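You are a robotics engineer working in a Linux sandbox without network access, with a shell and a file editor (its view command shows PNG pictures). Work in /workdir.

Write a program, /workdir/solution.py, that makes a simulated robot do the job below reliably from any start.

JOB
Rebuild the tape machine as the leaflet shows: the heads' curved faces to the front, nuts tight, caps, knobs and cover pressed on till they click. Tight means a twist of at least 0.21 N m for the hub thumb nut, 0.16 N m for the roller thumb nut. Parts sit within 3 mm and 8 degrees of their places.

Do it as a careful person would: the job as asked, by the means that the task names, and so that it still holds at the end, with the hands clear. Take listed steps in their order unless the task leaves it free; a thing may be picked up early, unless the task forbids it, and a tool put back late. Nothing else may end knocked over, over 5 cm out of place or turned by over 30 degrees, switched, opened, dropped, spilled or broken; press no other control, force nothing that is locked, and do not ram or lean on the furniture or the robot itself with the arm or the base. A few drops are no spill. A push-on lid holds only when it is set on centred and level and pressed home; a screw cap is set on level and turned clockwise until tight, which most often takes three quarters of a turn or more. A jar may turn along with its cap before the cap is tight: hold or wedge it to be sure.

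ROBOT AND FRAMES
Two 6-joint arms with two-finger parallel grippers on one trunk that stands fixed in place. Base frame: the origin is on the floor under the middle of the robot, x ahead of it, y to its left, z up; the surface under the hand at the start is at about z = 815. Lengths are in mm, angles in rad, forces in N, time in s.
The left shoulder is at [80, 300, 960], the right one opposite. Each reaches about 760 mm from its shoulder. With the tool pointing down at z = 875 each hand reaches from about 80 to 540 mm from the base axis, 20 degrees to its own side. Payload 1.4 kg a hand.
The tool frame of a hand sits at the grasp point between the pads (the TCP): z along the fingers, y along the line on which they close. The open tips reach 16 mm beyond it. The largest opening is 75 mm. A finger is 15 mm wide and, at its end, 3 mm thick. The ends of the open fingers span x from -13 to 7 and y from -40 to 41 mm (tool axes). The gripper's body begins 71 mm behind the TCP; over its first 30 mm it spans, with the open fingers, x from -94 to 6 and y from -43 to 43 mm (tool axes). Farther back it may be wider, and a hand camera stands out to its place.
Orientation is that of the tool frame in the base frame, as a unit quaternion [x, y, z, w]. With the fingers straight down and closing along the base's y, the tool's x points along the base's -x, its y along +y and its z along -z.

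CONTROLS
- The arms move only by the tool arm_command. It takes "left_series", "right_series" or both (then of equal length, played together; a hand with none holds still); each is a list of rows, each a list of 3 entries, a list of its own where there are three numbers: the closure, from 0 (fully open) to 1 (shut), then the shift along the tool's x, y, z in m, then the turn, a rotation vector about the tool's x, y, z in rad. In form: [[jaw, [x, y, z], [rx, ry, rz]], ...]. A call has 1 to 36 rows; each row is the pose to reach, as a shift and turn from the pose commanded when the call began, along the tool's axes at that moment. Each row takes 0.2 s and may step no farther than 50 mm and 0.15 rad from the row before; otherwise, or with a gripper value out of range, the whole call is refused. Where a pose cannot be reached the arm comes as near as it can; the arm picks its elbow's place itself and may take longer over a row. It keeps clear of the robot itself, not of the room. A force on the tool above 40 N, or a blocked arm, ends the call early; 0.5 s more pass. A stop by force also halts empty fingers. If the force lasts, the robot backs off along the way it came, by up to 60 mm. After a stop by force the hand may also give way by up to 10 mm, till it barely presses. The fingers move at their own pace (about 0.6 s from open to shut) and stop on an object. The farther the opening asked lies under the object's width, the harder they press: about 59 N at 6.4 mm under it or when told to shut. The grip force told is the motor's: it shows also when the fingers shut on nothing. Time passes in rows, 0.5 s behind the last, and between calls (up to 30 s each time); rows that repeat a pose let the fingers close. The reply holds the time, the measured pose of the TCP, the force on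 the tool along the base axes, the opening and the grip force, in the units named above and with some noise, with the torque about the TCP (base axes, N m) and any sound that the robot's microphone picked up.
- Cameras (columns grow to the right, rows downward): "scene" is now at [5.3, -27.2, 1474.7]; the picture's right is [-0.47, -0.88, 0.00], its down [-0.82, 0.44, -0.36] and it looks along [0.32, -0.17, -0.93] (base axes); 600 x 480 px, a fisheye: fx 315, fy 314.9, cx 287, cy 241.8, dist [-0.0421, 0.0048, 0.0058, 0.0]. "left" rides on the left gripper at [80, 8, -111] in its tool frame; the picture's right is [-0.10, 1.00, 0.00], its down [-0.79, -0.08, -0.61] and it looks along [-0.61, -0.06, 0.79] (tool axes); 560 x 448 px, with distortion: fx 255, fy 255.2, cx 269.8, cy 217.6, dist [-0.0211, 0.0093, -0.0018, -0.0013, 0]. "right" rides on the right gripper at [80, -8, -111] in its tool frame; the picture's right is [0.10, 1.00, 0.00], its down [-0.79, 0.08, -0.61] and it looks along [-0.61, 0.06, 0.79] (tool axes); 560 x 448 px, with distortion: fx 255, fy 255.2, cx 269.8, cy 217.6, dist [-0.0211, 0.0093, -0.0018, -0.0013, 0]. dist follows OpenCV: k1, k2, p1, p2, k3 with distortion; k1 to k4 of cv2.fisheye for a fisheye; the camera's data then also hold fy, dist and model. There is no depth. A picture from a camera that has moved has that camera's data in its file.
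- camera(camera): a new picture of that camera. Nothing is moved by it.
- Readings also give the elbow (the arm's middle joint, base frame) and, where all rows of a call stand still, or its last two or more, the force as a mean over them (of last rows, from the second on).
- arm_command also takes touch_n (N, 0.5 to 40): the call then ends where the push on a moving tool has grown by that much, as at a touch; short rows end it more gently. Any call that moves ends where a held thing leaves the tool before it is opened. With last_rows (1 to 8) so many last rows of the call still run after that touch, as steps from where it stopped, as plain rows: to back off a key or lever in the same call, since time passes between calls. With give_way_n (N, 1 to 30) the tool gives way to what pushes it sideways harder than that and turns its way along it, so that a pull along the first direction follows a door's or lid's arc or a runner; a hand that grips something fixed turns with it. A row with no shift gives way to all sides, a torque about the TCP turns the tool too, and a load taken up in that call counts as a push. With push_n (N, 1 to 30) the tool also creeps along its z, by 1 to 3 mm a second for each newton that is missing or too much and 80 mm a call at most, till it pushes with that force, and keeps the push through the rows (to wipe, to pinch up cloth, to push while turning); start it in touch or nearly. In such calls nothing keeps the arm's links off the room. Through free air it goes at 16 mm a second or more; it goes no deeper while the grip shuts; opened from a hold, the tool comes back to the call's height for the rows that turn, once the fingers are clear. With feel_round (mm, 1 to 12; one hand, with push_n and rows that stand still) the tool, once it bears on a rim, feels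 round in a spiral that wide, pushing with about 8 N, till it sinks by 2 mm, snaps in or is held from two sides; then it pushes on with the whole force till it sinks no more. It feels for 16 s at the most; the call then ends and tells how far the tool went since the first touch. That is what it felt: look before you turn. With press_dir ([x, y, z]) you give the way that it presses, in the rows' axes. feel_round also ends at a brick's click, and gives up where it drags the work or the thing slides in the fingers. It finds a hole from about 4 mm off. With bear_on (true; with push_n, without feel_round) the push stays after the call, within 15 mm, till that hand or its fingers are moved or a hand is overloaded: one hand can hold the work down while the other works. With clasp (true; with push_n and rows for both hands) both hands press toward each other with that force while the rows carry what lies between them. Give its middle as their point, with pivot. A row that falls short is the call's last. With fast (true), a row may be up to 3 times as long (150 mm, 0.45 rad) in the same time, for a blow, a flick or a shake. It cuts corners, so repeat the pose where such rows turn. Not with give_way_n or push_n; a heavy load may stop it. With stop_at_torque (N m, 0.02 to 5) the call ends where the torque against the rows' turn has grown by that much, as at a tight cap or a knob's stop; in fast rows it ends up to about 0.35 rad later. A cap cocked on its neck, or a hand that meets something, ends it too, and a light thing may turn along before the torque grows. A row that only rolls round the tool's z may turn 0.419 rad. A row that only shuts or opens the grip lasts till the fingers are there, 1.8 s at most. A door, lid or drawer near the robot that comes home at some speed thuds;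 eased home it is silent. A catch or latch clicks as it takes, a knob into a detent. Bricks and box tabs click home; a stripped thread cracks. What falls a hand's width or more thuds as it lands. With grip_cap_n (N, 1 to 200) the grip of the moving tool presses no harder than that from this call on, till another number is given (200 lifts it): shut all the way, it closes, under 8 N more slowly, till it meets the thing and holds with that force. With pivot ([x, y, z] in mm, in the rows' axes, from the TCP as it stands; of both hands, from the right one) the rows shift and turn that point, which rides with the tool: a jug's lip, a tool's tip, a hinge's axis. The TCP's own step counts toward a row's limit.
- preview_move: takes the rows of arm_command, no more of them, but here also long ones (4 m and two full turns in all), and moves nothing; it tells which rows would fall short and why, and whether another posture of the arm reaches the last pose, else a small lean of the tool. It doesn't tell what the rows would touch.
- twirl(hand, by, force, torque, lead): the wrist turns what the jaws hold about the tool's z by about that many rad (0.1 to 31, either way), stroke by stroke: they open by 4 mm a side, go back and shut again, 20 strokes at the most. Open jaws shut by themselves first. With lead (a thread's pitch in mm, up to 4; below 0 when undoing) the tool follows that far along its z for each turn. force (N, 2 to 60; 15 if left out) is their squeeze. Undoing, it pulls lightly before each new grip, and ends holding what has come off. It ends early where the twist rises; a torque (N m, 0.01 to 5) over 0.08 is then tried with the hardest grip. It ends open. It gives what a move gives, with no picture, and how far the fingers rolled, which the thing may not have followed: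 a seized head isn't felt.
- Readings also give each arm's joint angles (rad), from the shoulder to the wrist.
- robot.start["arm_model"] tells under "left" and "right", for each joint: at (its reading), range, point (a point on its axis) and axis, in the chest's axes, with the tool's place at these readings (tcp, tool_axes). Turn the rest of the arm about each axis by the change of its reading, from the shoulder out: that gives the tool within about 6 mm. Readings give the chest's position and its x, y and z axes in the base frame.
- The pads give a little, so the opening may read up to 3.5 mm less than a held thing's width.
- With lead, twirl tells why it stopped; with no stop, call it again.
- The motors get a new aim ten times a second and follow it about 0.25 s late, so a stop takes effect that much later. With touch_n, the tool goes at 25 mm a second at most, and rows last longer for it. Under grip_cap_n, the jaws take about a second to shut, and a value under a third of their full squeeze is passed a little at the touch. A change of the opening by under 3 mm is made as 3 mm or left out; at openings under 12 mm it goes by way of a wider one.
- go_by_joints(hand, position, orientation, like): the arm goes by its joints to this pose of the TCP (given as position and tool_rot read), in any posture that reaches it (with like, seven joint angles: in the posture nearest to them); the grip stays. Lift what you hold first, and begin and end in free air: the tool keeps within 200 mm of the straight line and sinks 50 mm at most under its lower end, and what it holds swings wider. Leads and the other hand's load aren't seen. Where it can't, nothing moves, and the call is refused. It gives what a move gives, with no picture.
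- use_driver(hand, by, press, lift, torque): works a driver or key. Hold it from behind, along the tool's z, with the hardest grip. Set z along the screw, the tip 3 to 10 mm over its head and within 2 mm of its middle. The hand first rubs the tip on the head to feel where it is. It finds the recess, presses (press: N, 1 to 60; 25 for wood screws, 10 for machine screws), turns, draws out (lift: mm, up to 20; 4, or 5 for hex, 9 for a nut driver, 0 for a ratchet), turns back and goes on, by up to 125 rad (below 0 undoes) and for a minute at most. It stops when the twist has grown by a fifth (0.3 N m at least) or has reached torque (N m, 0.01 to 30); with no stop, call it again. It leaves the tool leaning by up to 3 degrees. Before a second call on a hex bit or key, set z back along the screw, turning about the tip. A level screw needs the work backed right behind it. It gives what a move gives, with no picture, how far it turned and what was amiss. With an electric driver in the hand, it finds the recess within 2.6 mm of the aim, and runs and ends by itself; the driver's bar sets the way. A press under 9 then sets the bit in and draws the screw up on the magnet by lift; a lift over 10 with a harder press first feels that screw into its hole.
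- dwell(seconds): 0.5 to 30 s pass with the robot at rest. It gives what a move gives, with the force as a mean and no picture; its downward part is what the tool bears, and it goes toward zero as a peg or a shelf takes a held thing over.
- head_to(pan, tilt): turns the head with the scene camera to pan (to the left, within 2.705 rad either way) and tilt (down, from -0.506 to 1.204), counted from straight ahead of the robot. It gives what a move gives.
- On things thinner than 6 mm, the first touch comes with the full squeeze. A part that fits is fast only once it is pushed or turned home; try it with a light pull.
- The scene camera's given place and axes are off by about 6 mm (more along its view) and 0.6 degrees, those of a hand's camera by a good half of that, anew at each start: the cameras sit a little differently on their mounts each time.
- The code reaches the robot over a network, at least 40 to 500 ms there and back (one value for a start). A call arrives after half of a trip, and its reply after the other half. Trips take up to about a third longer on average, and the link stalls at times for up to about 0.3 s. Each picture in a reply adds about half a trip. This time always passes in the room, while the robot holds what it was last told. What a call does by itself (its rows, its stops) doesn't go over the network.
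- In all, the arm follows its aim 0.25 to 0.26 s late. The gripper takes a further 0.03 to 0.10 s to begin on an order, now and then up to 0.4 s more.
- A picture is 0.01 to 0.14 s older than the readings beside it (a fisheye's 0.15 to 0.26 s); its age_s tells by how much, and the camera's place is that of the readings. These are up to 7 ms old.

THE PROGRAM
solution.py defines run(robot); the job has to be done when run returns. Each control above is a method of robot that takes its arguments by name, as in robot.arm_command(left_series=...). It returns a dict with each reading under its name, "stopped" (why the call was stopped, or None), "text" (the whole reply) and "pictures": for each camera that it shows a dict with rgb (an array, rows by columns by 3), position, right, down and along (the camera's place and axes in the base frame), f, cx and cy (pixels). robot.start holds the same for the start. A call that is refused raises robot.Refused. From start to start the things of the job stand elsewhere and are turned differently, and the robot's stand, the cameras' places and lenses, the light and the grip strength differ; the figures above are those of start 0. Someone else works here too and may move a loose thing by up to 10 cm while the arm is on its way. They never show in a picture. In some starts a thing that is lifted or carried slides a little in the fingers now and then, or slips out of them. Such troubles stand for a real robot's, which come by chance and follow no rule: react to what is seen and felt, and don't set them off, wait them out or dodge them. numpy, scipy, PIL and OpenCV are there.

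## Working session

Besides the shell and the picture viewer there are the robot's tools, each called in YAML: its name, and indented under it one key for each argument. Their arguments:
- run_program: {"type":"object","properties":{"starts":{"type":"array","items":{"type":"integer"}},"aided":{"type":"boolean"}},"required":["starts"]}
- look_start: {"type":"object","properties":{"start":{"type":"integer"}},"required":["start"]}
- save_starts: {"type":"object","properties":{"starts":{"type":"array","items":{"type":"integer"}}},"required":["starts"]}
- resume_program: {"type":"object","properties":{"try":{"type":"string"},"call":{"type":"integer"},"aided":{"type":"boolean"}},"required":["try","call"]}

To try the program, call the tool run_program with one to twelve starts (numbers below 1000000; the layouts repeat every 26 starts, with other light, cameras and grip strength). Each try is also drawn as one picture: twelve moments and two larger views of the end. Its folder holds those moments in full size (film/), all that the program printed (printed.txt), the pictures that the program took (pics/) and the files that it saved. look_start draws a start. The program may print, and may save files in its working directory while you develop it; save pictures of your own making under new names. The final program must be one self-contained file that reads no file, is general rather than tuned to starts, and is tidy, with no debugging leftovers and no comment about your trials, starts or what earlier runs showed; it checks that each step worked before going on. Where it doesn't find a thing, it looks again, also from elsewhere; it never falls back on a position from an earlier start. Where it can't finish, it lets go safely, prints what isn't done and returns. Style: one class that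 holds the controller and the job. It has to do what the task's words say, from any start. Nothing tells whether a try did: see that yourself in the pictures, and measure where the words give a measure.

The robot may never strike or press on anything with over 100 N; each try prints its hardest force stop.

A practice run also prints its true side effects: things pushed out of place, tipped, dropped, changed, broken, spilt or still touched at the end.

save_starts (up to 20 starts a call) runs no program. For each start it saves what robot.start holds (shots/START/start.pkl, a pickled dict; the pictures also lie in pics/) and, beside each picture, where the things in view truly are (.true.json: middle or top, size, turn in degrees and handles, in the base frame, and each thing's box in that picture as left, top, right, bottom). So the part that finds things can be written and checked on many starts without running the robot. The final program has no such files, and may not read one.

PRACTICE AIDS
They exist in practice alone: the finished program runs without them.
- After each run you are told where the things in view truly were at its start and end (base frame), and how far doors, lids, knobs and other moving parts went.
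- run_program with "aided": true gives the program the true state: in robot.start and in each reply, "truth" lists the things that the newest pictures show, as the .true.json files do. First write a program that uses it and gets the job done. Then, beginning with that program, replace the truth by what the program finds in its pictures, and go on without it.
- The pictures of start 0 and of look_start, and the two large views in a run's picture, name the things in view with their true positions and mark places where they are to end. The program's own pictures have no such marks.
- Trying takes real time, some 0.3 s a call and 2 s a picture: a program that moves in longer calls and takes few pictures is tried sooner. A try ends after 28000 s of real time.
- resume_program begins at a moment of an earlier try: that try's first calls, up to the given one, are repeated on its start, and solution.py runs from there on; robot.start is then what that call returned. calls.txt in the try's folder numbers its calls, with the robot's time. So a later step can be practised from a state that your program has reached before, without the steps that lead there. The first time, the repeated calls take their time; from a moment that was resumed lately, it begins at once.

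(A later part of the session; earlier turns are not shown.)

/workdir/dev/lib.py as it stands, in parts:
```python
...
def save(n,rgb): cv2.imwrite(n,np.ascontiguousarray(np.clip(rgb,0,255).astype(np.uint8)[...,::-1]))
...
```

run_program:
  starts: [300,301,302,303,304,305,306,307,308,309,310,311]
  aided: false

```text
start 300: the program ran to its end; ended at 1332 s after 499 calls; force stops 0; side effects: none; picture: runs/038_start300/film.png
truly, at the start (base frame, mm): reel table middle [701.0, 257.0, 747.0], turned 85.0 degrees; hub adaptor middle [402.0, 534.0, 753.0], turned -30.0 degrees; guide roller middle [382.0, 372.0, 750.0], turned 127.0 degrees; reel table middle [650.0, -159.0, 747.0], turned -112.0 degrees; hub adaptor middle [475.0, -487.0, 753.0], turned 9.0 degrees; guide roller middle [598.0, -334.0, 750.0], turned -125.0 degrees; erase head middle [458.0, 385.0, 751.0], turned -72.0 degrees; record head middle [302.0, 265.0, 751.0], turned -78.0 degrees; playback head middle [435.0, 300.0, 751.0], turned -73.0 degrees; capstan sleeve middle [391.0, 300.0, 752.0], turned 21.0 degrees; pinch roller middle [313.0, -4.0, 750.0], turned -125.0 degrees; hub thumb nut middle [524.0, 307.0, 748.0], turned 69.0 degrees; roller cap middle [610.0, 449.0, 747.0], turned -121.0 degrees; level knob middle [423.0, 462.0, 750.0], turned -55.0 degrees; hub thumb nut middle [538.0, -240.0, 748.0], turned -110.0 degrees; roller cap middle [465.0, -229.0, 747.0], turned -37.0 degrees
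truly, at the end (base frame, mm): reel table middle [530.0, 137.0, 822.0], turned 69.0 degrees; hub adaptor middle [530.0, 137.0, 842.0], turned -91.0 degrees; guide roller middle [430.0, 177.0, 825.0], turned 96.0 degrees; reel table middle [529.0, -93.0, 822.0], turned -96.0 degrees; hub adaptor middle [530.0, -93.0, 842.0], turned 54.0 degrees; guide roller middle [430.0, -133.0, 825.0], turned -103.0 degrees; capstan sleeve middle [447.0, -66.0, 827.0], turned 0.0 degrees; pinch roller middle [409.0, -72.0, 825.0], turned 167.0 degrees; hub thumb nut middle [530.0, 137.0, 863.0], turned 39.0 degrees; roller cap middle [430.0, 177.0, 843.0], turned -153.0 degrees; level knob middle [377.0, 147.0, 827.0], turned -107.0 degrees; hub thumb nut middle [530.0, -93.0, 863.0], turned -98.0 degrees; roller cap middle [430.0, -133.0, 843.0], turned 32.0 degrees; level knob middle [377.0, 92.0, 827.0], turned 39.0 degrees; head cover middle [435.0, 22.0, 832.0], turned 90.0 degrees; roller thumb nut middle [409.0, -72.0, 843.0], turned 108.0 degrees
Trying again: the roller thumb nut did not go onto its post.
The tape machine is rebuilt.

start 301: the program ran to its end; ended at 1295 s after 360 calls; force stops 0; side effects: none; picture: runs/038_start301/film.png
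truly, at the start (base frame, mm): reel table middle [597.0, 113.0, 747.0], turned -162.0 degrees; hub adaptor middle [362.0, 516.0, 753.0], turned -156.0 degrees; guide roller middle [297.0, 415.0, 750.0], turned -66.0 degrees; reel table middle [614.0, -218.0, 747.0], turned 154.0 degrees; hub adaptor middle [474.0, -475.0, 753.0], turned -14.0 degrees; guide roller middle [516.0, -273.0, 750.0], turned 100.0 degrees; erase head middle [358.0, 345.0, 751.0], turned 26.0 degrees; record head middle [294.0, 296.0, 751.0], turned -57.0 degrees; playback head middle [261.0, 152.0, 751.0], turned -169.0 degrees; pinch roller middle [280.0, -68.0, 750.0], turned -24.0 degrees; hub thumb nut middle [524.0, 299.0, 748.0], turned -116.0 degrees; roller cap middle [505.0, 364.0, 747.0], turned -62.0 degrees; level knob middle [470.0, 284.0, 750.0], turned 88.0 degrees; hub thumb nut middle [418.0, -222.0, 748.0], turned -124.0 degrees; roller cap middle [349.0, -418.0, 747.0], turned -61.0 degrees; level knob middle [260.0, -362.0, 750.0], turned -64.0 degrees
truly, at the end (base frame, mm): reel table middle [597.0, 113.0, 747.0], turned -162.0 degrees; hub adaptor middle [362.0, 516.0, 753.0], turned -156.0 degrees; guide roller middle [297.0, 415.0, 750.0], turned -66.0 degrees; reel table middle [614.0, -218.0, 747.0], turned 154.0 degrees; hub adaptor middle [474.0, -475.0, 753.0], turned -14.0 degrees; guide roller middle [516.0, -273.0, 750.0], turned 100.0 degrees; erase head middle [383.0, 56.0, 831.0], turned -89.0 degrees; record head middle [383.0, 22.0, 831.0], turned -89.0 degrees; playback head middle [386.0, 20.0, 854.0], turned 168.0 degrees; pinch roller middle [280.0, -68.0, 750.0], turned -24.0 degrees; hub thumb nut middle [524.0, 299.0, 748.0], turned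 -116.0 degrees; roller cap middle [505.0, 364.0, 747.0], turned -62.0 degrees; level knob middle [470.0, 284.0, 750.0], turned 88.0 degrees; hub thumb nut middle [418.0, -222.0, 748.0], turned -124.0 degrees; roller cap middle [349.0, -418.0, 747.0], turned -61.0 degrees; level knob middle [260.0, -362.0, 750.0], turned -64.0 degrees
Trying again: stopped in row 14 (right hand): the held thing left the tool; the commanded pose is now the measured one.
Stopped: no playback head was found.  Not done: playback head, pinch roller, capstan sleeve, roller thumb nut, head cover, guide roller, roller cap, reel table, hub adaptor, hub thumb nut, level knob.

start 302: the program ran to its end; ended at 1281 s after 508 calls; force stops 0; side effects: none; picture: runs/038_start302/film.png
truly, at the start (base frame, mm): reel table middle [727.0, 194.0, 747.0], turned 107.0 degrees; hub adaptor middle [644.0, 387.0, 753.0], turned -50.0 degrees; guide roller middle [544.0, 228.0, 750.0], turned 36.0 degrees; reel table middle [665.0, -542.0, 747.0], turned 11.0 degrees; hub adaptor middle [381.0, -253.0, 753.0], turned -173.0 degrees; guide roller middle [345.0, -406.0, 750.0], turned -53.0 degrees; erase head middle [407.0, 195.0, 751.0], turned -59.0 degrees; record head middle [377.0, 120.0, 751.0], turned -61.0 degrees; playback head middle [464.0, 125.0, 751.0], turned -48.0 degrees; capstan sleeve middle [489.0, 356.0, 752.0], turned -12.0 degrees; pinch roller middle [389.0, -547.0, 750.0], turned 160.0 degrees; hub thumb nut middle [584.0, 164.0, 748.0], turned -91.0 degrees; roller cap middle [430.0, 289.0, 747.0], turned -66.0 degrees; level knob middle [410.0, 243.0, 750.0], turned 4.0 degrees; hub thumb nut middle [621.0, -373.0, 748.0], turned -88.0 degrees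; roller cap middle [570.0, -455.0, 747.0], turned -81.0 degrees
truly, at the end (base frame, mm): reel table middle [580.0, -13.0, 822.0], turned 77.0 degrees; hub adaptor middle [580.0, -13.0, 842.0], turned -93.0 degrees; guide roller middle [480.0, 26.0, 825.0], turned 6.0 degrees; reel table middle [580.0, -243.0, 822.0], turned 33.0 degrees; hub adaptor middle [580.0, -243.0, 842.0], turned -166.0 degrees; guide roller middle [480.0, -283.0, 825.0], turned -31.0 degrees; erase head middle [482.0, -95.0, 831.0], turned -90.0 degrees; pinch roller middle [459.0, -222.0, 825.0], turned -156.0 degrees; hub thumb nut middle [580.0, -13.0, 863.0], turned -129.0 degrees; roller cap middle [480.0, 27.0, 843.0], turned -97.0 degrees; level knob middle [427.0, -3.0, 827.0], turned -26.0 degrees; hub thumb nut middle [580.0, -243.0, 863.0], turned -130.0 degrees; roller cap middle [480.0, -283.0, 843.0], turned -59.0 degrees; level knob middle [427.0, -58.0, 827.0], turned -1.0 degrees; head cover middle [485.0, -128.0, 832.0], turned 90.0 degrees; roller thumb nut middle [459.0, -222.0, 843.0], turned -29.0 degrees
Trying again: stopped in row 3 (left hand): the held thing left the tool; the commanded pose is now the measured one.
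The tape machine is rebuilt.

start 303: the program ran to its end; ended at 1586 s after 531 calls; force stops 0; side effects: none; picture: runs/038_start303/film.png
truly, at the start (base frame, mm): hub adaptor middle [343.0, 573.0, 753.0], turned 75.0 degrees; guide roller middle [469.0, 640.0, 750.0], turned -107.0 degrees; reel table middle [615.0, -159.0, 747.0], turned 132.0 degrees; hub adaptor middle [347.0, -389.0, 753.0], turned 112.0 degrees; guide roller middle [656.0, -279.0, 750.0], turned 16.0 degrees; erase head middle [352.0, 446.0, 751.0], turned 14.0 degrees; record head middle [428.0, 465.0, 751.0], turned -109.0 degrees; playback head middle [400.0, 396.0, 751.0], turned -110.0 degrees; capstan sleeve middle [311.0, 325.0, 752.0], turned 117.0 degrees; pinch roller middle [591.0, -332.0, 750.0], turned -114.0 degrees; hub thumb nut middle [508.0, 406.0, 748.0], turned -72.0 degrees; roller cap middle [404.0, 522.0, 747.0], turned -79.0 degrees; level knob middle [307.0, 496.0, 750.0], turned -118.0 degrees; hub thumb nut middle [419.0, -158.0, 748.0], turned -90.0 degrees; roller cap middle [437.0, -268.0, 747.0], turned -107.0 degrees; level knob middle [314.0, -288.0, 750.0], turned -86.0 degrees
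truly, at the end (base frame, mm): reel table middle [530.0, 237.0, 822.0], turned -47.0 degrees; hub adaptor middle [531.0, 237.0, 842.0], turned 173.0 degrees; guide roller middle [430.0, 277.0, 825.0], turned -144.0 degrees; reel table middle [530.0, 7.0, 822.0], turned 147.0 degrees; hub adaptor middle [530.0, 7.0, 842.0], turned 156.0 degrees; guide roller middle [430.0, -33.0, 825.0], turned 58.0 degrees; capstan sleeve middle [447.0, 34.0, 827.0], turned 116.0 degrees; pinch roller middle [409.0, 28.0, 825.0], turned -69.0 degrees; hub thumb nut middle [530.0, 237.0, 863.0], turned -106.0 degrees; roller cap middle [430.0, 277.0, 843.0], turned -117.0 degrees; level knob middle [377.0, 247.0, 827.0], turned -164.0 degrees; hub thumb nut middle [530.0, 7.0, 863.0], turned -99.0 degrees; roller cap middle [430.0, -33.0, 843.0], turned -76.0 degrees; level knob middle [377.0, 192.0, 827.0], turned -65.0 degrees; head cover middle [435.0, 122.0, 832.0], turned -91.0 degrees; roller thumb nut middle [409.0, 28.0, 843.0], turned -51.0 degrees
The tape machine is rebuilt.

start 304: the program ran to its end; ended at 1300 s after 485 calls; force stops 0; side effects: none; picture: runs/038_start304/film.png
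truly, at the start (base frame, mm): reel table middle [628.0, 219.0, 747.0], turned 68.0 degrees; hub adaptor middle [656.0, 367.0, 753.0], turned 44.0 degrees; guide roller middle [590.0, 291.0, 750.0], turned -153.0 degrees; reel table middle [636.0, 74.0, 747.0], turned 148.0 degrees; hub adaptor middle [624.0, -377.0, 753.0], turned -13.0 degrees; guide roller middle [482.0, -322.0, 750.0], turned -170.0 degrees; erase head middle [283.0, 387.0, 751.0], turned 165.0 degrees; record head middle [259.0, 261.0, 751.0], turned 101.0 degrees; playback head middle [388.0, 304.0, 751.0], turned -98.0 degrees; capstan sleeve middle [548.0, 549.0, 752.0], turned 8.0 degrees; pinch roller middle [396.0, -397.0, 750.0], turned 32.0 degrees; hub thumb nut middle [496.0, 367.0, 748.0], turned -11.0 degrees; roller cap middle [443.0, 432.0, 747.0], turned -118.0 degrees; level knob middle [341.0, 375.0, 750.0], turned 17.0 degrees; hub thumb nut middle [504.0, -179.0, 748.0], turned -53.0 degrees; roller cap middle [540.0, -316.0, 747.0], turned 116.0 degrees
truly, at the end (base frame, mm): reel table middle [480.0, 187.0, 822.0], turned 90.0 degrees; hub adaptor middle [480.0, 187.0, 842.0], turned 22.0 degrees; guide roller middle [380.0, 227.0, 825.0], turned -162.0 degrees; reel table middle [480.0, -43.0, 822.0], turned -168.0 degrees; hub adaptor middle [480.0, -43.0, 842.0], turned 32.0 degrees; guide roller middle [380.0, -83.0, 825.0], turned -132.0 degrees; capstan sleeve middle [396.0, -16.0, 827.0], turned -37.0 degrees; pinch roller middle [359.0, -22.0, 825.0], turned 83.0 degrees; hub thumb nut middle [480.0, 187.0, 863.0], turned -50.0 degrees; roller cap middle [380.0, 227.0, 843.0], turned -150.0 degrees; level knob middle [327.0, 197.0, 827.0], turned -21.0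 degrees; hub thumb nut middle [480.0, -43.0, 863.0], turned -110.0 degrees; roller cap middle [380.0, -83.0, 843.0], turned 131.0 degrees; level knob middle [327.0, 142.0, 827.0], turned -31.0 degrees; head cover middle [385.0, 72.0, 832.0], turned -90.0 degrees; roller thumb nut middle [359.0, -22.0, 843.0], turned 41.0 degrees
The tape machine is rebuilt.

start 305: the program ran to its end; ended at 1556 s after 609 calls; force stops 1, the hardest at 40 N; side effects: none; picture: runs/038_start305/film.png
truly, at the start (base frame, mm): reel table middle [648.0, 383.0, 747.0], turned -49.0 degrees; hub adaptor middle [492.0, 577.0, 753.0], turned 0.0 degrees; guide roller middle [417.0, 688.0, 750.0], turned 16.0 degrees; reel table middle [655.0, 70.0, 747.0], turned 64.0 degrees; hub adaptor middle [315.0, 98.0, 753.0], turned -153.0 degrees; guide roller middle [334.0, -174.0, 750.0], turned 141.0 degrees; erase head middle [422.0, 534.0, 751.0], turned -116.0 degrees; record head middle [319.0, 529.0, 751.0], turned -75.0 degrees; playback head middle [348.0, 461.0, 751.0], turned 159.0 degrees; capstan sleeve middle [304.0, 617.0, 752.0], turned 147.0 degrees; hub thumb nut middle [570.0, 461.0, 748.0], turned -115.0 degrees; roller cap middle [583.0, 543.0, 747.0], turned -125.0 degrees; level knob middle [364.0, 581.0, 750.0], turned -71.0 degrees; hub thumb nut middle [584.0, -75.0, 748.0], turned -125.0 degrees; roller cap middle [570.0, -147.0, 747.0], turned -53.0 degrees; level knob middle [430.0, -175.0, 750.0], turned -92.0 degrees
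truly, at the end (base frame, mm): reel table middle [530.0, 337.0, 822.0], turned -55.0 degrees; hub adaptor middle [530.0, 337.0, 842.0], turned -30.0 degrees; guide roller middle [430.0, 377.0, 825.0], turned -22.0 degrees; reel table middle [530.0, 107.0, 822.0], turned 78.0 degrees; hub adaptor middle [530.0, 107.0, 842.0], turned -176.0 degrees; guide roller middle [430.0, 67.0, 825.0], turned 164.0 degrees; capstan sleeve middle [447.0, 134.0, 827.0], turned 72.0 degrees; pinch roller middle [409.0, 128.0, 825.0], turned 26.0 degrees; hub thumb nut middle [530.0, 337.0, 863.0], turned 12.0 degrees; roller cap middle [430.0, 377.0, 843.0], turned -140.0 degrees; level knob middle [377.0, 347.0, 827.0], turned -100.0 degrees; hub thumb nut middle [530.0, 107.0, 863.0], turned -123.0 degrees; roller cap middle [430.0, 67.0, 843.0], turned -26.0 degrees; level knob middle [377.0, 292.0, 827.0], turned -48.0 degrees; head cover middle [435.0, 222.0, 832.0], turned -90.0 degrees; roller thumb nut middle [409.0, 128.0, 843.0], turned -65.0 degrees
truly, parts that move: tape machine deck rewind key slides from 0 (shut) to 2 (open) mm: -0 at the start, -0 to -0 on the way, -0 at the end; tape machine deck record key slides from 0 (shut) to 2 (open) mm: -0 at the start, -0 to -0 on the way, -0 at the end
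Trying again: stopped in row 7 (left hand): the force on the tool passed its limit at 40 N (the readings are from after the stop); the commanded pose is now the measured one.
The tape machine is rebuilt.

start 306: the program ran to its end; ended at 1335 s after 518 calls; force stops 0; side effects: none; picture: runs/038_start306/film.png
truly, at the start (base frame, mm): reel table middle [449.0, 352.0, 747.0], turned -121.0 degrees; hub adaptor middle [250.0, 394.0, 753.0], turned -87.0 degrees; guide roller middle [521.0, 272.0, 750.0], turned 83.0 degrees; reel table middle [573.0, -385.0, 747.0], turned 176.0 degrees; hub adaptor middle [219.0, -436.0, 753.0], turned 94.0 degrees; guide roller middle [557.0, -206.0, 750.0], turned -67.0 degrees; erase head middle [263.0, 292.0, 751.0], turned -111.0 degrees; record head middle [294.0, 188.0, 751.0], turned -116.0 degrees; playback head middle [232.0, 210.0, 751.0], turned -169.0 degrees; capstan sleeve middle [388.0, 457.0, 752.0], turned -116.0 degrees; pinch roller middle [396.0, -506.0, 750.0], turned 153.0 degrees; hub thumb nut middle [313.0, 273.0, 748.0], turned -102.0 degrees; roller cap middle [373.0, 390.0, 747.0], turned -84.0 degrees; level knob middle [410.0, 284.0, 750.0], turned 15.0 degrees; hub thumb nut middle [495.0, -275.0, 748.0], turned -128.0 degrees; roller cap middle [496.0, -437.0, 747.0], turned -87.0 degrees
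truly, at the end (base frame, mm): reel table middle [430.0, 87.0, 822.0], turned -158.0 degrees; hub adaptor middle [430.0, 87.0, 842.0], turned -176.0 degrees; guide roller middle [330.0, 127.0, 825.0], turned 53.0 degrees; reel table middle [431.0, -143.0, 822.0], turned -146.0 degrees; hub adaptor middle [430.0, -143.0, 842.0], turned 109.0 degrees; guide roller middle [329.0, -183.0, 825.0], turned -65.0 degrees; erase head middle [333.0, 6.0, 831.0], turned -91.0 degrees; pinch roller middle [309.0, -122.0, 825.0], turned -150.0 degrees; hub thumb nut middle [430.0, 87.0, 863.0], turned -145.0 degrees; roller cap middle [330.0, 127.0, 843.0], turned -129.0 degrees; level knob middle [277.0, 97.0, 827.0], turned -23.0 degrees; hub thumb nut middle [430.0, -143.0, 863.0], turned -109.0 degrees; roller cap middle [330.0, -183.0, 843.0], turned -65.0 degrees; level knob middle [277.0, 42.0, 827.0], turned -39.0 degrees; head cover middle [335.0, -28.0, 832.0], turned 90.0 degrees; roller thumb nut middle [309.0, -122.0, 843.0], turned 27.0 degrees
Trying again: the roller thumb nut did not go onto its post.
The tape machine is rebuilt.

start 307: the program ran to its end; ended at 1301 s after 504 calls; force stops 0; side effects: none; picture: runs/038_start307/film.png
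truly, at the start (base frame, mm): reel table middle [504.0, 239.0, 747.0], turned 118.0 degrees; hub adaptor middle [287.0, 164.0, 753.0], turned 31.0 degrees; guide roller middle [480.0, 12.0, 750.0], turned -44.0 degrees; reel table middle [606.0, -545.0, 747.0], turned 113.0 degrees; guide roller middle [309.0, -602.0, 750.0], turned -58.0 degrees; erase head middle [306.0, 90.0, 751.0], turned 155.0 degrees; record head middle [422.0, 106.0, 751.0], turned -106.0 degrees; playback head middle [323.0, -5.0, 751.0], turned -88.0 degrees; capstan sleeve middle [294.0, -195.0, 752.0], turned 80.0 degrees; pinch roller middle [389.0, -479.0, 750.0], turned -113.0 degrees; roller cap middle [420.0, 235.0, 747.0], turned -72.0 degrees; level knob middle [389.0, 180.0, 750.0], turned -107.0 degrees; hub thumb nut middle [519.0, -477.0, 748.0], turned -109.0 degrees; roller cap middle [346.0, -689.0, 747.0], turned -118.0 degrees; level knob middle [277.0, -661.0, 750.0], turned 98.0 degrees; head cover middle [279.0, -496.0, 757.0], turned -109.0 degrees
truly, at the end (base frame, mm): reel table middle [480.0, -113.0, 822.0], turned 88.0 degrees; hub adaptor middle [480.0, -113.0, 842.0], turned -7.0 degrees; guide roller middle [380.0, -73.0, 825.0], turned -7.0 degrees; reel table middle [480.0, -343.0, 822.0], turned 135.0 degrees; hub adaptor middle [480.0, -343.0, 842.0], turned -107.0 degrees; guide roller middle [380.0, -383.0, 825.0], turned -21.0 degrees; erase head middle [382.0, -194.0, 831.0], turned -91.0 degrees; pinch roller middle [359.0, -322.0, 825.0], turned -68.0 degrees; hub thumb nut middle [480.0, -113.0, 863.0], turned 95.0 degrees; roller cap middle [380.0, -73.0, 843.0], turned -110.0 degrees; level knob middle [327.0, -103.0, 827.0], turned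 -144.0 degrees; hub thumb nut middle [480.0, -343.0, 863.0], turned -71.0 degrees; roller cap middle [380.0, -383.0, 843.0], turned -73.0 degrees; level knob middle [327.0, -158.0, 827.0], turned -165.0 degrees; head cover middle [385.0, -228.0, 832.0], turned 90.0 degrees; roller thumb nut middle [359.0, -322.0, 843.0], turned -79.0 degrees
The tape machine is rebuilt.

start 308: the program ran to its end; ended at 1366 s after 476 calls; force stops 0; side effects: none; picture: runs/038_start308/film.png
truly, at the start (base frame, mm): reel table middle [546.0, 498.0, 747.0], turned -174.0 degrees; hub adaptor middle [643.0, 337.0, 753.0], turned -148.0 degrees; guide roller middle [272.0, 483.0, 750.0], turned 43.0 degrees; reel table middle [646.0, -220.0, 747.0], turned -82.0 degrees; hub adaptor middle [508.0, -206.0, 753.0], turned -82.0 degrees; guide roller middle [375.0, -382.0, 750.0], turned -112.0 degrees; erase head middle [370.0, 384.0, 751.0], turned 72.0 degrees; record head middle [286.0, 309.0, 751.0], turned -67.0 degrees; playback head middle [337.0, 314.0, 751.0], turned -99.0 degrees; capstan sleeve middle [246.0, 244.0, 752.0], turned 95.0 degrees; pinch roller middle [608.0, -74.0, 750.0], turned 30.0 degrees; hub thumb nut middle [565.0, 302.0, 748.0], turned -99.0 degrees; roller cap middle [430.0, 504.0, 747.0], turned -125.0 degrees; level knob middle [336.0, 450.0, 750.0], turned -123.0 degrees; hub thumb nut middle [450.0, -183.0, 748.0], turned -89.0 degrees; roller cap middle [304.0, -248.0, 747.0], turned -119.0 degrees
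truly, at the end (base frame, mm): reel table middle [480.0, 187.0, 822.0], turned 151.0 degrees; hub adaptor middle [480.0, 187.0, 842.0], turned -171.0 degrees; guide roller middle [380.0, 227.0, 825.0], turned -10.0 degrees; reel table middle [479.0, -43.0, 822.0], turned -59.0 degrees; hub adaptor middle [480.0, -43.0, 842.0], turned -69.0 degrees; guide roller middle [380.0, -83.0, 825.0], turned -60.0 degrees; capstan sleeve middle [397.0, -16.0, 827.0], turned 146.0 degrees; pinch roller middle [359.0, -22.0, 825.0], turned 32.0 degrees; hub thumb nut middle [480.0, 187.0, 863.0], turned -155.0 degrees; roller cap middle [380.0, 227.0, 843.0], turned -172.0 degrees; level knob middle [327.0, 197.0, 827.0], turned -175.0 degrees; hub thumb nut middle [480.0, -43.0, 863.0], turned -83.0 degrees; roller cap middle [380.0, -83.0, 843.0], turned -96.0 degrees; level knob middle [327.0, 142.0, 827.0], turned 61.0 degrees; head cover middle [385.0, 72.0, 832.0], turned -90.0 degrees; roller thumb nut middle [359.0, -22.0, 843.0], turned -161.0 degrees
The tape machine is rebuilt.

start 309: the program ran to its end; ended at 1714 s after 671 calls; force stops 1, the hardest at 40 N; side effects: none; picture: runs/038_start309/film.png
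truly, at the start (base frame, mm): reel table middle [364.0, 139.0, 747.0], turned 111.0 degrees; hub adaptor middle [372.0, 255.0, 753.0], turned -168.0 degrees; guide roller middle [796.0, 403.0, 750.0], turned -179.0 degrees; reel table middle [711.0, 91.0, 747.0], turned 130.0 degrees; hub adaptor middle [385.0, -363.0, 753.0], turned -63.0 degrees; guide roller middle [549.0, -385.0, 750.0], turned -14.0 degrees; erase head middle [359.0, 395.0, 751.0], turned -86.0 degrees; record head middle [374.0, 346.0, 751.0], turned -106.0 degrees; playback head middle [466.0, 358.0, 751.0], turned -71.0 degrees; capstan sleeve middle [441.0, 280.0, 752.0], turned -172.0 degrees; pinch roller middle [709.0, -417.0, 750.0], turned 149.0 degrees; hub thumb nut middle [545.0, 390.0, 748.0], turned -63.0 degrees; roller cap middle [609.0, 349.0, 747.0], turned -154.0 degrees; level knob middle [422.0, 469.0, 750.0], turned -15.0 degrees; hub thumb nut middle [634.0, -197.0, 748.0], turned -118.0 degrees; roller cap middle [510.0, -307.0, 747.0], turned 19.0 degrees
truly, at the end (base frame, mm): reel table middle [580.0, -43.0, 822.0], turned 119.0 degrees; hub adaptor middle [581.0, 187.0, 842.0], turned -168.0 degrees; guide roller middle [480.0, 227.0, 825.0], turned 162.0 degrees; reel table middle [580.0, 187.0, 822.0], turned 114.0 degrees; hub adaptor middle [580.0, -43.0, 842.0], turned -32.0 degrees; guide roller middle [480.0, -83.0, 825.0], turned 15.0 degrees; capstan sleeve middle [497.0, -16.0, 827.0], turned -178.0 degrees; pinch roller middle [459.0, -22.0, 825.0], turned 180.0 degrees; hub thumb nut middle [580.0, 187.0, 863.0], turned -108.0 degrees; roller cap middle [480.0, 227.0, 843.0], turned -170.0 degrees; level knob middle [427.0, 197.0, 827.0],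 turned -51.0 degrees; hub thumb nut middle [580.0, -43.0, 863.0], turned -119.0 degrees; roller cap middle [480.0, -83.0, 843.0], turned 41.0 degrees; level knob middle [427.0, 142.0, 827.0], turned -39.0 degrees; head cover middle [485.0, 72.0, 832.0], turned -90.0 degrees; roller thumb nut middle [459.0, -22.0, 843.0], turned 40.0 degrees
Trying again: stopped in row 5 (left hand): the force on the tool passed its limit at 40 N (the readings are from after the stop); the commanded pose is now the measured one.
The tape machine is rebuilt.

start 310: the program ran to its end; ended at 1256 s after 449 calls; force stops 0; side effects: none; picture: runs/038_start310/film.png
truly, at the start (base frame, mm): reel table middle [621.0, 22.0, 747.0], turned 164.0 degrees; hub adaptor middle [425.0, 277.0, 753.0], turned 155.0 degrees; guide roller middle [293.0, 245.0, 750.0], turned 167.0 degrees; reel table middle [535.0, -670.0, 747.0], turned -131.0 degrees; hub adaptor middle [280.0, -679.0, 753.0], turned -105.0 degrees; guide roller middle [585.0, -476.0, 750.0], turned 72.0 degrees; erase head middle [397.0, 74.0, 751.0], turned -91.0 degrees; record head middle [248.0, 34.0, 751.0], turned -59.0 degrees; playback head middle [340.0, -7.0, 751.0], turned -99.0 degrees; capstan sleeve middle [526.0, 183.0, 752.0], turned 96.0 degrees; pinch roller middle [559.0, -577.0, 750.0], turned 47.0 degrees; hub thumb nut middle [538.0, 4.0, 748.0], turned -106.0 degrees; roller cap middle [323.0, 139.0, 747.0], turned -51.0 degrees; level knob middle [489.0, 113.0, 750.0], turned -114.0 degrees; hub thumb nut middle [525.0, -500.0, 748.0], turned -68.0 degrees; roller cap middle [428.0, -623.0, 747.0], turned 73.0 degrees
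truly, at the end (base frame, mm): reel table middle [480.0, -113.0, 822.0], turned 150.0 degrees; hub adaptor middle [480.0, -113.0, 842.0], turned 108.0 degrees; guide roller middle [380.0, -73.0, 825.0], turned 145.0 degrees; reel table middle [480.0, -343.0, 822.0], turned -93.0 degrees; hub adaptor middle [480.0, -343.0, 842.0], turned -45.0 degrees; guide roller middle [380.0, -383.0, 825.0], turned 64.0 degrees; erase head middle [382.0, -194.0, 831.0], turned -89.0 degrees; pinch roller middle [359.0, -322.0, 825.0], turned 74.0 degrees; hub thumb nut middle [480.0, -113.0, 863.0], turned -92.0 degrees; roller cap middle [380.0, -73.0, 843.0], turned -74.0 degrees; level knob middle [327.0, -103.0, 827.0], turned -153.0 degrees; hub thumb nut middle [480.0, -343.0, 863.0], turned -49.0 degrees; roller cap middle [380.0, -383.0, 843.0], turned 81.0 degrees; level knob middle [327.0, -158.0, 827.0], turned 103.0 degrees; head cover middle [385.0, -228.0, 832.0], turned 90.0 degrees; roller thumb nut middle [359.0, -322.0, 843.0], turned -57.0 degrees
The tape machine is rebuilt.

start 311: the program ran to its end; ended at 1962 s after 736 calls; force stops 0; side effects: none; picture: runs/038_start311/film.png
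truly, at the start (base frame, mm): reel table middle [528.0, 603.0, 747.0], turned 18.0 degrees; hub adaptor middle [548.0, 348.0, 753.0], turned 19.0 degrees; guide roller middle [427.0, 414.0, 750.0], turned -126.0 degrees; reel table middle [544.0, -129.0, 747.0], turned -85.0 degrees; hub adaptor middle [601.0, -337.0, 753.0], turned 65.0 degrees; guide roller middle [380.0, -370.0, 750.0], turned -46.0 degrees; erase head middle [356.0, 489.0, 751.0], turned -57.0 degrees; record head middle [245.0, 438.0, 751.0], turned 150.0 degrees; playback head middle [415.0, 338.0, 751.0], turned -76.0 degrees; capstan sleeve middle [193.0, 264.0, 752.0], turned 79.0 degrees; pinch roller middle [233.0, 137.0, 750.0], turned -156.0 degrees; hub thumb nut middle [366.0, 375.0, 748.0], turned -107.0 degrees; roller cap middle [487.0, 485.0, 747.0], turned -92.0 degrees; level knob middle [425.0, 551.0, 750.0], turned -76.0 degrees; hub thumb nut middle [410.0, -179.0, 748.0], turned -105.0 degrees; roller cap middle [490.0, -263.0, 747.0], turned -49.0 degrees
truly, at the end (base frame, mm): reel table middle [430.0, 237.0, 822.0], turned -25.0 degrees; hub adaptor middle [430.0, 237.0, 842.0], turned -11.0 degrees; guide roller middle [330.0, 277.0, 825.0], turned -149.0 degrees; reel table middle [430.0, 8.0, 822.0], turned -56.0 degrees; hub adaptor middle [430.0, 7.0, 842.0], turned 110.0 degrees; guide roller middle [330.0, -33.0, 825.0], turned 6.0 degrees; capstan sleeve middle [347.0, 34.0, 827.0], turned 37.0 degrees; pinch roller middle [309.0, 28.0, 825.0], turned -112.0 degrees; hub thumb nut middle [430.0, 237.0, 863.0], turned -157.0 degrees; roller cap middle [330.0, 277.0, 843.0], turned -122.0 degrees; level knob middle [277.0, 247.0, 827.0], turned -120.0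 degrees; hub thumb nut middle [430.0, 7.0, 863.0], turned -95.0 degrees; roller cap middle [330.0, -33.0, 843.0], turned -24.0 degrees; level knob middle [277.0, 192.0, 827.0], turned -82.0 degrees; head cover middle [335.0, 122.0, 832.0], turned 90.0 degrees; roller thumb nut middle [309.0, 28.0, 843.0], turned 70.0 degrees
Trying again: the record head does not sit well in the fingers.
Trying again: the playback head did not go onto its post.
Trying again: no hand could take hold of the head cover.
Trying again: no hand could take hold of the head cover.
Trying again: no hand could take hold of the head cover.
Trying again: no hand could take hold of the head cover.
Trying again: the level knob did not go onto its post.
The tape machine is rebuilt.
```

```bash
cd /workdir/dev; ls ../runs/038_start301 ../runs/038_start301/film; python3 -c "
from PIL import Image
import glob
for f in sorted(glob.glob('../runs/038_start301/film/*'))[-3:]+['../runs/038_start301/film.png']: print(f,Image.open(f).size)"
```

```text
../runs/038_start301:
calls.txt
film
film.png
pics
printed.txt
solution.py

../runs/038_start301/film:
00_0s.png
01_57s.png
02_140s.png
03_240s.png
04_369s.png
05_501s.png
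06_711s.png
07_786s.png
08_885s.png
09_1044s.png
10_1173s.png
11_1295s.png
../runs/038_start301/film/09_1044s.png (640, 400)
../runs/038_start301/film/10_1173s.png (640, 400)
../runs/038_start301/film/11_1295s.png (640, 400)
../runs/038_start301/film.png (1280, 1000)
```

View /workdir/runs/038_start301/film.png

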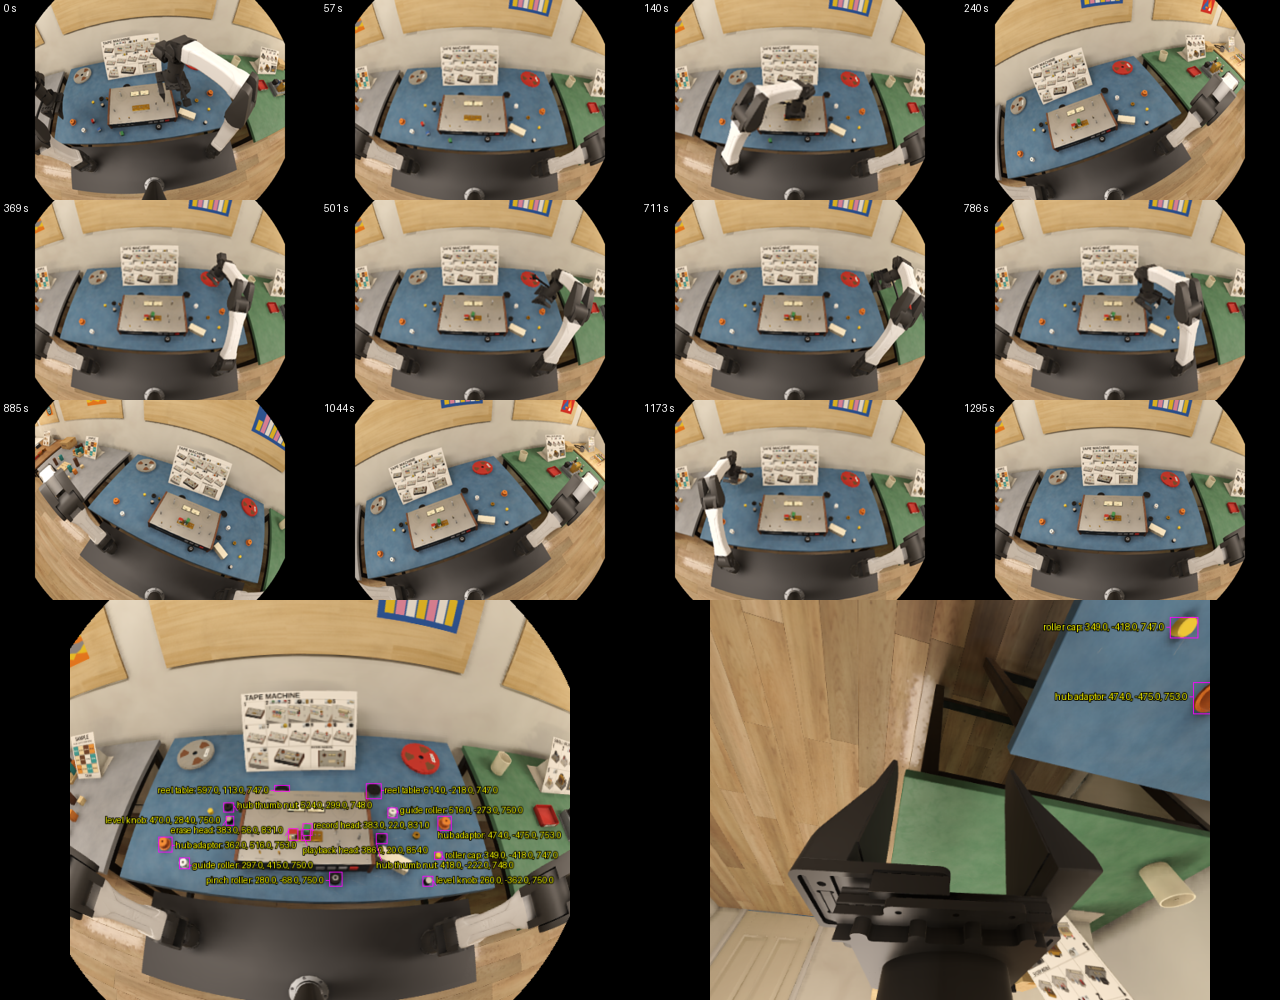

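```bash
cd /workdir/dev; cat > t109.py <<'E'
"""montage of the last hand picture of some runs: t109.py RUN starts..."""
import sys,glob
from PIL import Image,ImageDraw
run=sys.argv[1]; ims=[]
for s in sys.argv[2:]:
    fs=sorted(f for f in glob.glob(f'../runs/{run}_start{s}/pics/*.png')+glob.glob(f'../runs/{run}_start{s}/pics/*.jpg') if 'scene' not in f)
    im=Image.open(fs[-1]).convert('RGB').rotate(180).resize((420,336)); ImageDraw.Draw(im).text((4,4),s,fill=(255,255,0)); ims.append(im)
W=4; M=Image.new('RGB',(420*W,336*((len(ims)+W-1)//W)))
for i,im in enumerate(ims): M.paste(im,(420*(i%W),336*(i//W)))
M.save('m.png')
E
ls ../runs/038_start302/pics | tail -3; python3 t109.py 038 300 302 303 304 305 306 307 308 309 310 311 && echo done
```

```text
548_right.png
556_right.json
556_right.png
done
```

View /workdir/dev/m.png

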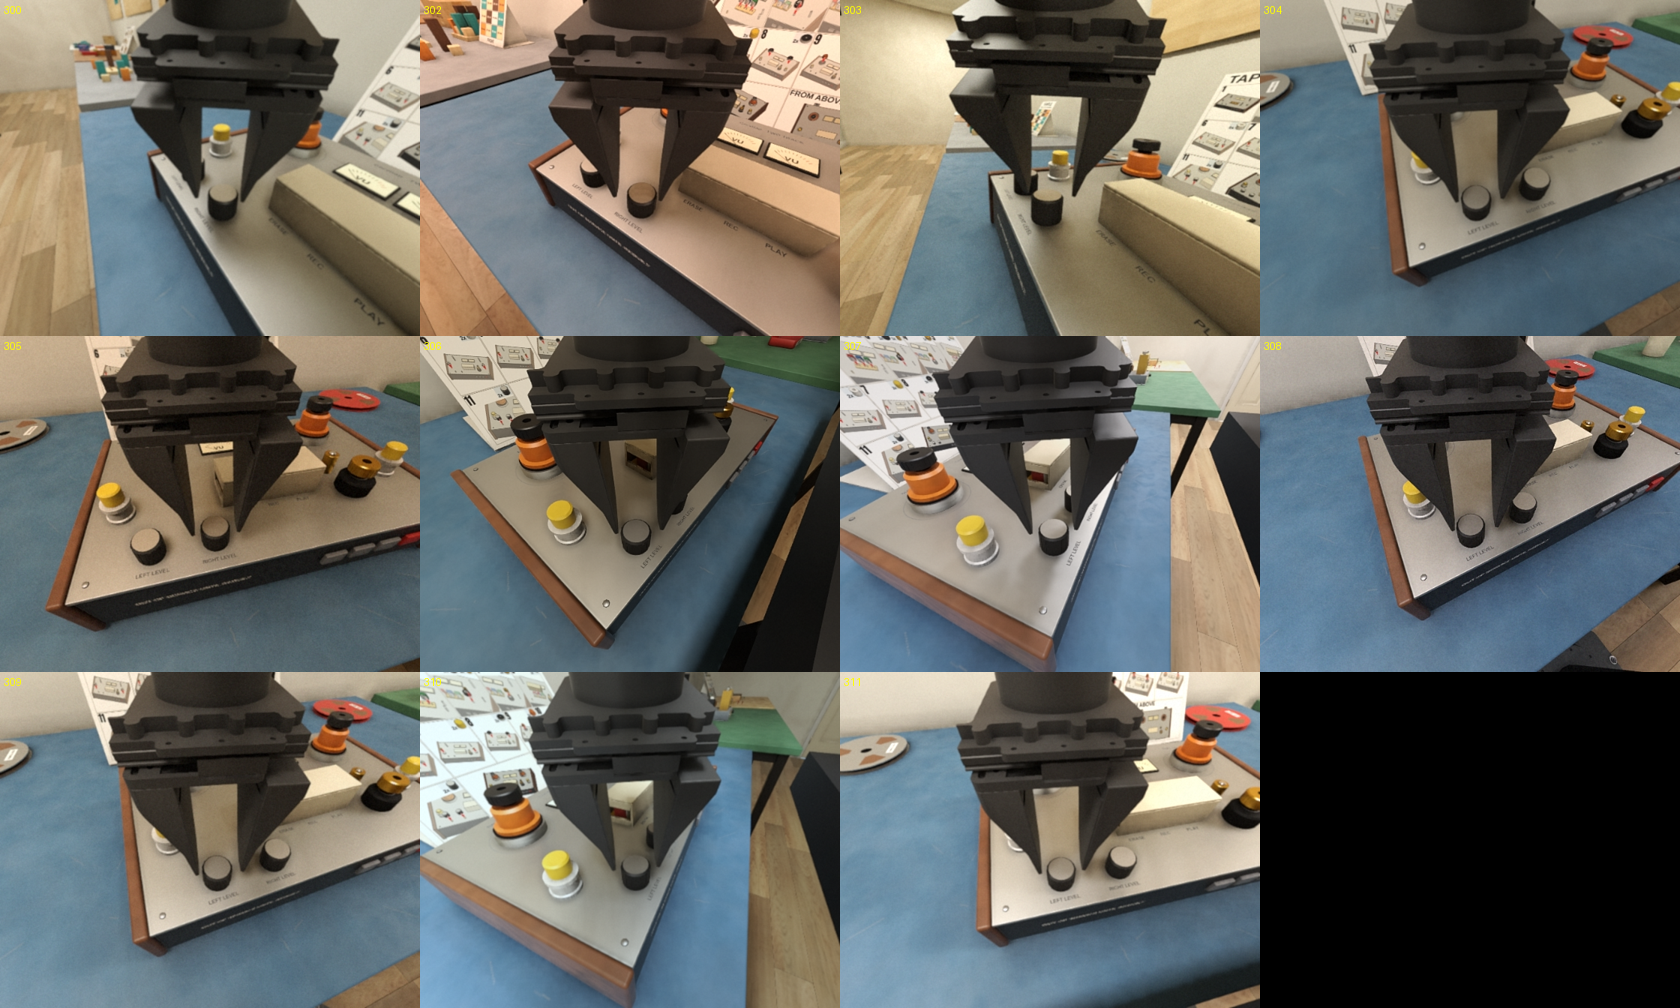

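```bash
cd /workdir/dev; for s in 305 309; do echo "-- $s"; grep -n -i -B4 -A1 "passed its limit" ../runs/038_start$s/calls.txt | cut -c1-170 | head -8; done; head -5 ../runs/038_start305/calls.txt | cut -c1-200; ls ../runs/038_start311/film
```

```text
-- 305
-- 309
1 3.0 s arm_command
2 6.2 s arm_command
3 7.4 s head_to
4 8.5 s dwell
5 8.6 s camera
00_0s.png
01_48s.png
02_134s.png
03_236s.png
04_370s.png
05_534s.png
06_820s.png
07_928s.png
08_1149s.png
09_1416s.png
10_1658s.png
11_1962s.png
```

```bash
cd /workdir/dev; export OMP_NUM_THREADS=1; cat > t110.py <<'E'
"""where drops happen (deck frame), all aided runs"""
import glob,pickle,re,numpy as np,os
rows=[];runs=0
for d in sorted(glob.glob('../runs/0[23]*_start*')):
    r=int(os.path.basename(d)[:3])
    if r not in (25,28,31,36,37) or not os.path.exists(d+'/out.txt'): continue
    runs+=1; L=open(d+'/out.txt').read().split('\n'); last=''
    for i,l in enumerate(L):
        if l.startswith('=='): last=l
        if 'TROUBLE' in l and 'left the tool' in l:
            nxt=next((x for x in L[i+1:] if x.startswith('==') or x.startswith('FAILED') or 'examine' in x),'')
            g=lambda s:re.sub(r' +',' ',s.replace('np.float64',''))[:62]
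            print(os.path.basename(d).replace('_start',':'),'|',g(last)[3:48],'|',g(nxt))
print(runs,'runs')
E
python3 t110.py
```

```text
025:14 | reel table 708.7 286 [ 174. -180.] False ('ri | == reel table 736.5 297 [226. 235.] True ('left', (2.6), (5.4)
025:15 | erase head 84.4 33 [-62. 329.] True ('left',  | == erase head 118.3 52 [-56. 325.] True ('left', (0.1), (0.2),
025:16 | hub thumb nut 1044.7 427 [ 64. 294.] True ('l | == level knob 1309.4 536 [-107. 374.] True ('left', (0.2), (0.
025:4 | hub thumb nut 809.7 311 [ -90. -219.] True (' | == hub thumb nut 994.7 364 [ 60. 276.] True ('left', (0.1), (0
028:57 | guide roller 954.3 284 [140. 6.] True ('left' | FAILED guide roller no guide roller was found
028:73 | reel table 965.6 367 [ 178. -316.] True ('rig | == reel table 1114.6 424 [ 109. -262.] True ('right', (0.3), (
028:77 | record head 416.9 130 [-129. 313.] True ('lef | == record head 445.4 149 [-148. 395.] True ('left', (0.1), (0.
036:288 | pinch roller 378.7 135 [ -53. -510.] True ('r |  examine 157 False pinch roller [0 0 1] [ 45. -320. -75.] -0.0
037:243 | hub thumb nut 1706.8 666 [ -54. -244.] True ( | == level knob 1871.0 718 [ -63. -380.] True ('right', (0.3), (
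037:244 | record head 337.3 114 [-130. 285.] True ('lef | FAILED record head no record head was found
037:244 | reel table 1171.2 417 [ 141. -367.] True ('ri |  examine 438 True reel table [0 0 1] [ 138. -368. -75.] 0.0 12
037:253 | push reel table 424.1 139 [ 179. -152.] ('rig | == erase head 537.8 179 [-53. 311.] True ('left', (0.1), (0.2)
037:257 | hub thumb nut 1250.2 465 [ 106. -269.] True ( | == level knob 1432.8 522 [ 30. -316.] True ('right', (0.5), (2
60 runs
```

```bash
cd /workdir/dev; export OMP_NUM_THREADS=1; grep -n "def plan_grid" -A4 src/*.py | cut -c1-200; grep -n "def fallen_kinds\|^FALLEN" -A1 src/*.py | cut -c1-160; grep -n "def examine" -A22 src/55_see.py | grep DBG | cut -c1-260; cat e11.py | cut -c1-260
```

```text
src/30_cam.py:50:def plan_grid(low, high, step, height):
src/30_cam.py-51-    return vectors(np.arange(low[0], high[0], step)[:, None], np.arange(low[1], high[1], step)[None], height)
src/30_cam.py-52-
src/30_cam.py-53-
src/30_cam.py-54-# ------------------------------------------------------------------------------------------------------ edge fitting
src/40_models.py:89:def fallen_kinds(kind):
src/40_models.py-90-    """The ways in which a part may lie after a fall, each as a kind of its own.  One with a flange lies aslant."""
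--
src/40_models.py:101:FALLEN = {kind: list(fallen_kinds(kind)) for kind in KINDS.values()}
src/40_models.py-102-
136-            say('  examine',view.call,view.located,kind.name,part.kind.attitude[2,:3].round().astype(int),part.pose[:3,3].round(),heading_of(part.pose).round(1),rounds[-1][best].hits,rounds[-1][best].seen,self.check(part)) #DBG
CASES=[(n,q,s) for n in ('erase head','record head','playback head') for q,s in ((1,0),(1,1),(1,2),(1,3),(2,None))]
CASES+=[(n,1,None) for n in ('pinch roller','capstan sleeve','guide roller','roller thumb nut','roller cap','hub adaptor','hub thumb nut','level knob')]
CASES+=[(n,2,None) for n in ('roller thumb nut','roller cap','reel table','hub adaptor','hub thumb nut','level knob')]+[('head cover',1,None),('head cover',2,None)]
def truth_near(J,name):
    for _,_,r in J.robot.log[::-1][:8]:
        c=[(tuple((np.array(t['centre'])-J.true_deck).round().astype(int).tolist()),t['yaw'],t['tilt']) for t in r.get('truth') or [] if t['name']==name]
        if c: return c
def tip_and_leave(J,arm,quarters,panel):
    part,kind,solids,opening=arm.load,arm.load.kind,J.solids(),min(arm.width+14,FULL_OPENING)
    across=part.in_hand[1,:3]; lying=resting(kind,about(1,quarters*QUARTER)@about(2,np.arctan2(across[0],across[1])))
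    first=off_the_ground((lying@inverse(part.in_hand))[None],2.5)[0]
    S=J.free_spots(30,solids,J.tool(arm)[:3,3],panel,count=40); spots=pose(S[:,None],about(2,HEADINGS[::2])).reshape(-1,4,4)
    costs=J.rate(arm,spots@first,np.tile(20*UP,(len(spots),1)),opening,solids)+6*((spots[:,2,3]<0)==panel)
    if costs.min()==np.inf: raise Trouble('no spot')
    spot=spots[np.argmin(costs)]; J.use(arm); J.travel(arm,raised(spot@first,16)); J.shift(arm,raised(spot@first,-4),6)
    J.move_straight(arm,raised(J.relaxed(arm),-1.),15,wait=False); J.set_jaw(arm,opening); arm.load=None; part.in_hand=None
    J.move_straight(arm,raised(J.aimed(arm),70 if kind is COVER else 45),12); J.forget(part,spot)
    say('  LEFT',spot[:3,3].round(),'up is',lying[2,:3].round(),'heading',heading_of(spot).round(2),len(J.robot.log)); return spot
def topple(J,name,quarters,side,panel):
    kind=KINDS[name]
    for attempt in range(4):
        J.take_stock(kind); opts=[]
        for part in J.loose_parts(kind):
            for p in J.picks(kind,part.pose,J.solids(without=part),styles=STYLES[:1]):
                h=np.round(np.arctan2(-p.hold[0,1],p.hold[1,1])/QUARTER)%4
                if p.square: opts.append((p.cost+20*(side is not None and h!=side)+3*abs(pitch_of(p.hold)-0.8),part,p))
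        if not opts: return None
        _,part,pick=min(opts,key=lambda o:o[0])
        if J.approach(part,pick): break
    else: return None
    J.pick_up(part,pick); arm=pick.arm
    if pitch_of(pick.hold)<0.72: J.regrip(arm,0,[0.88])
    if quarters==2: J.regrip(arm,1,[0.88])
    return tip_and_leave(J,arm,quarters,panel)
def experiment(robot):
    global print,LIMIT
    real=print; print=lambda *a:None; LIMIT=1700
    J=TapeMachineJob(robot); set_layout(J,robot); J.get_ready(); dump(J,'ready'); n=J.layout[0]; say('READY',robot.t,n,report(J))
    k=[0,3,4,7,8,12,13,14,15,16,20,22].index(n)
    for i in range(8):
        name,quarters,side=CASES[((k*5+i)*7+3)%31]; kind=KINDS[name]; panel=(k+i)%3==1
        if robot.t>1400: break
        say('#### CASE',name,quarters,side,panel,robot.t)
        try: spot=topple(J,name,quarters,side,panel)
        except Trouble as t:
            say('  SETUP TROUBLE',t); J.recover(t); continue
        if spot is None: say('  no pick'); continue
        t0=robot.t; seat=pose(SEATS[name][0]); done=False
        for step in range(16):
            try:
                J.take_stock(kind); parts=J.loose_parts(kind); part=min(parts,key=lambda p:np.linalg.norm((p.pose-spot)[:3,3])-1e3*p.handled*(p.moves>0)*(step>0))
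                shape=lambda s:s.name[:6]+('' if s is s.upright else str(s.attitude[2,:3].round().astype(int)).replace(' ',''))
                say('  STATE',len(robot.log),shape(part.kind),part.pose[:3,3].round(),'suspect',part.suspect,len(parts),truth_near(J,name))
                if part.kind is kind and not part.suspect and part.in_hand is None: done=True; break
                J.advance(part,seat); spot=part.pose
            except Trouble as t: say('  TROUBLE',robot.t,t); J.recover(t)
        say('#### RESULT',name,quarters,side,done,round(robot.t-t0),truth_near(J,name)); J.lost.clear()
        for p in J.parts: p.moves=0; p.suspect=False
    say('END',robot.t)
```

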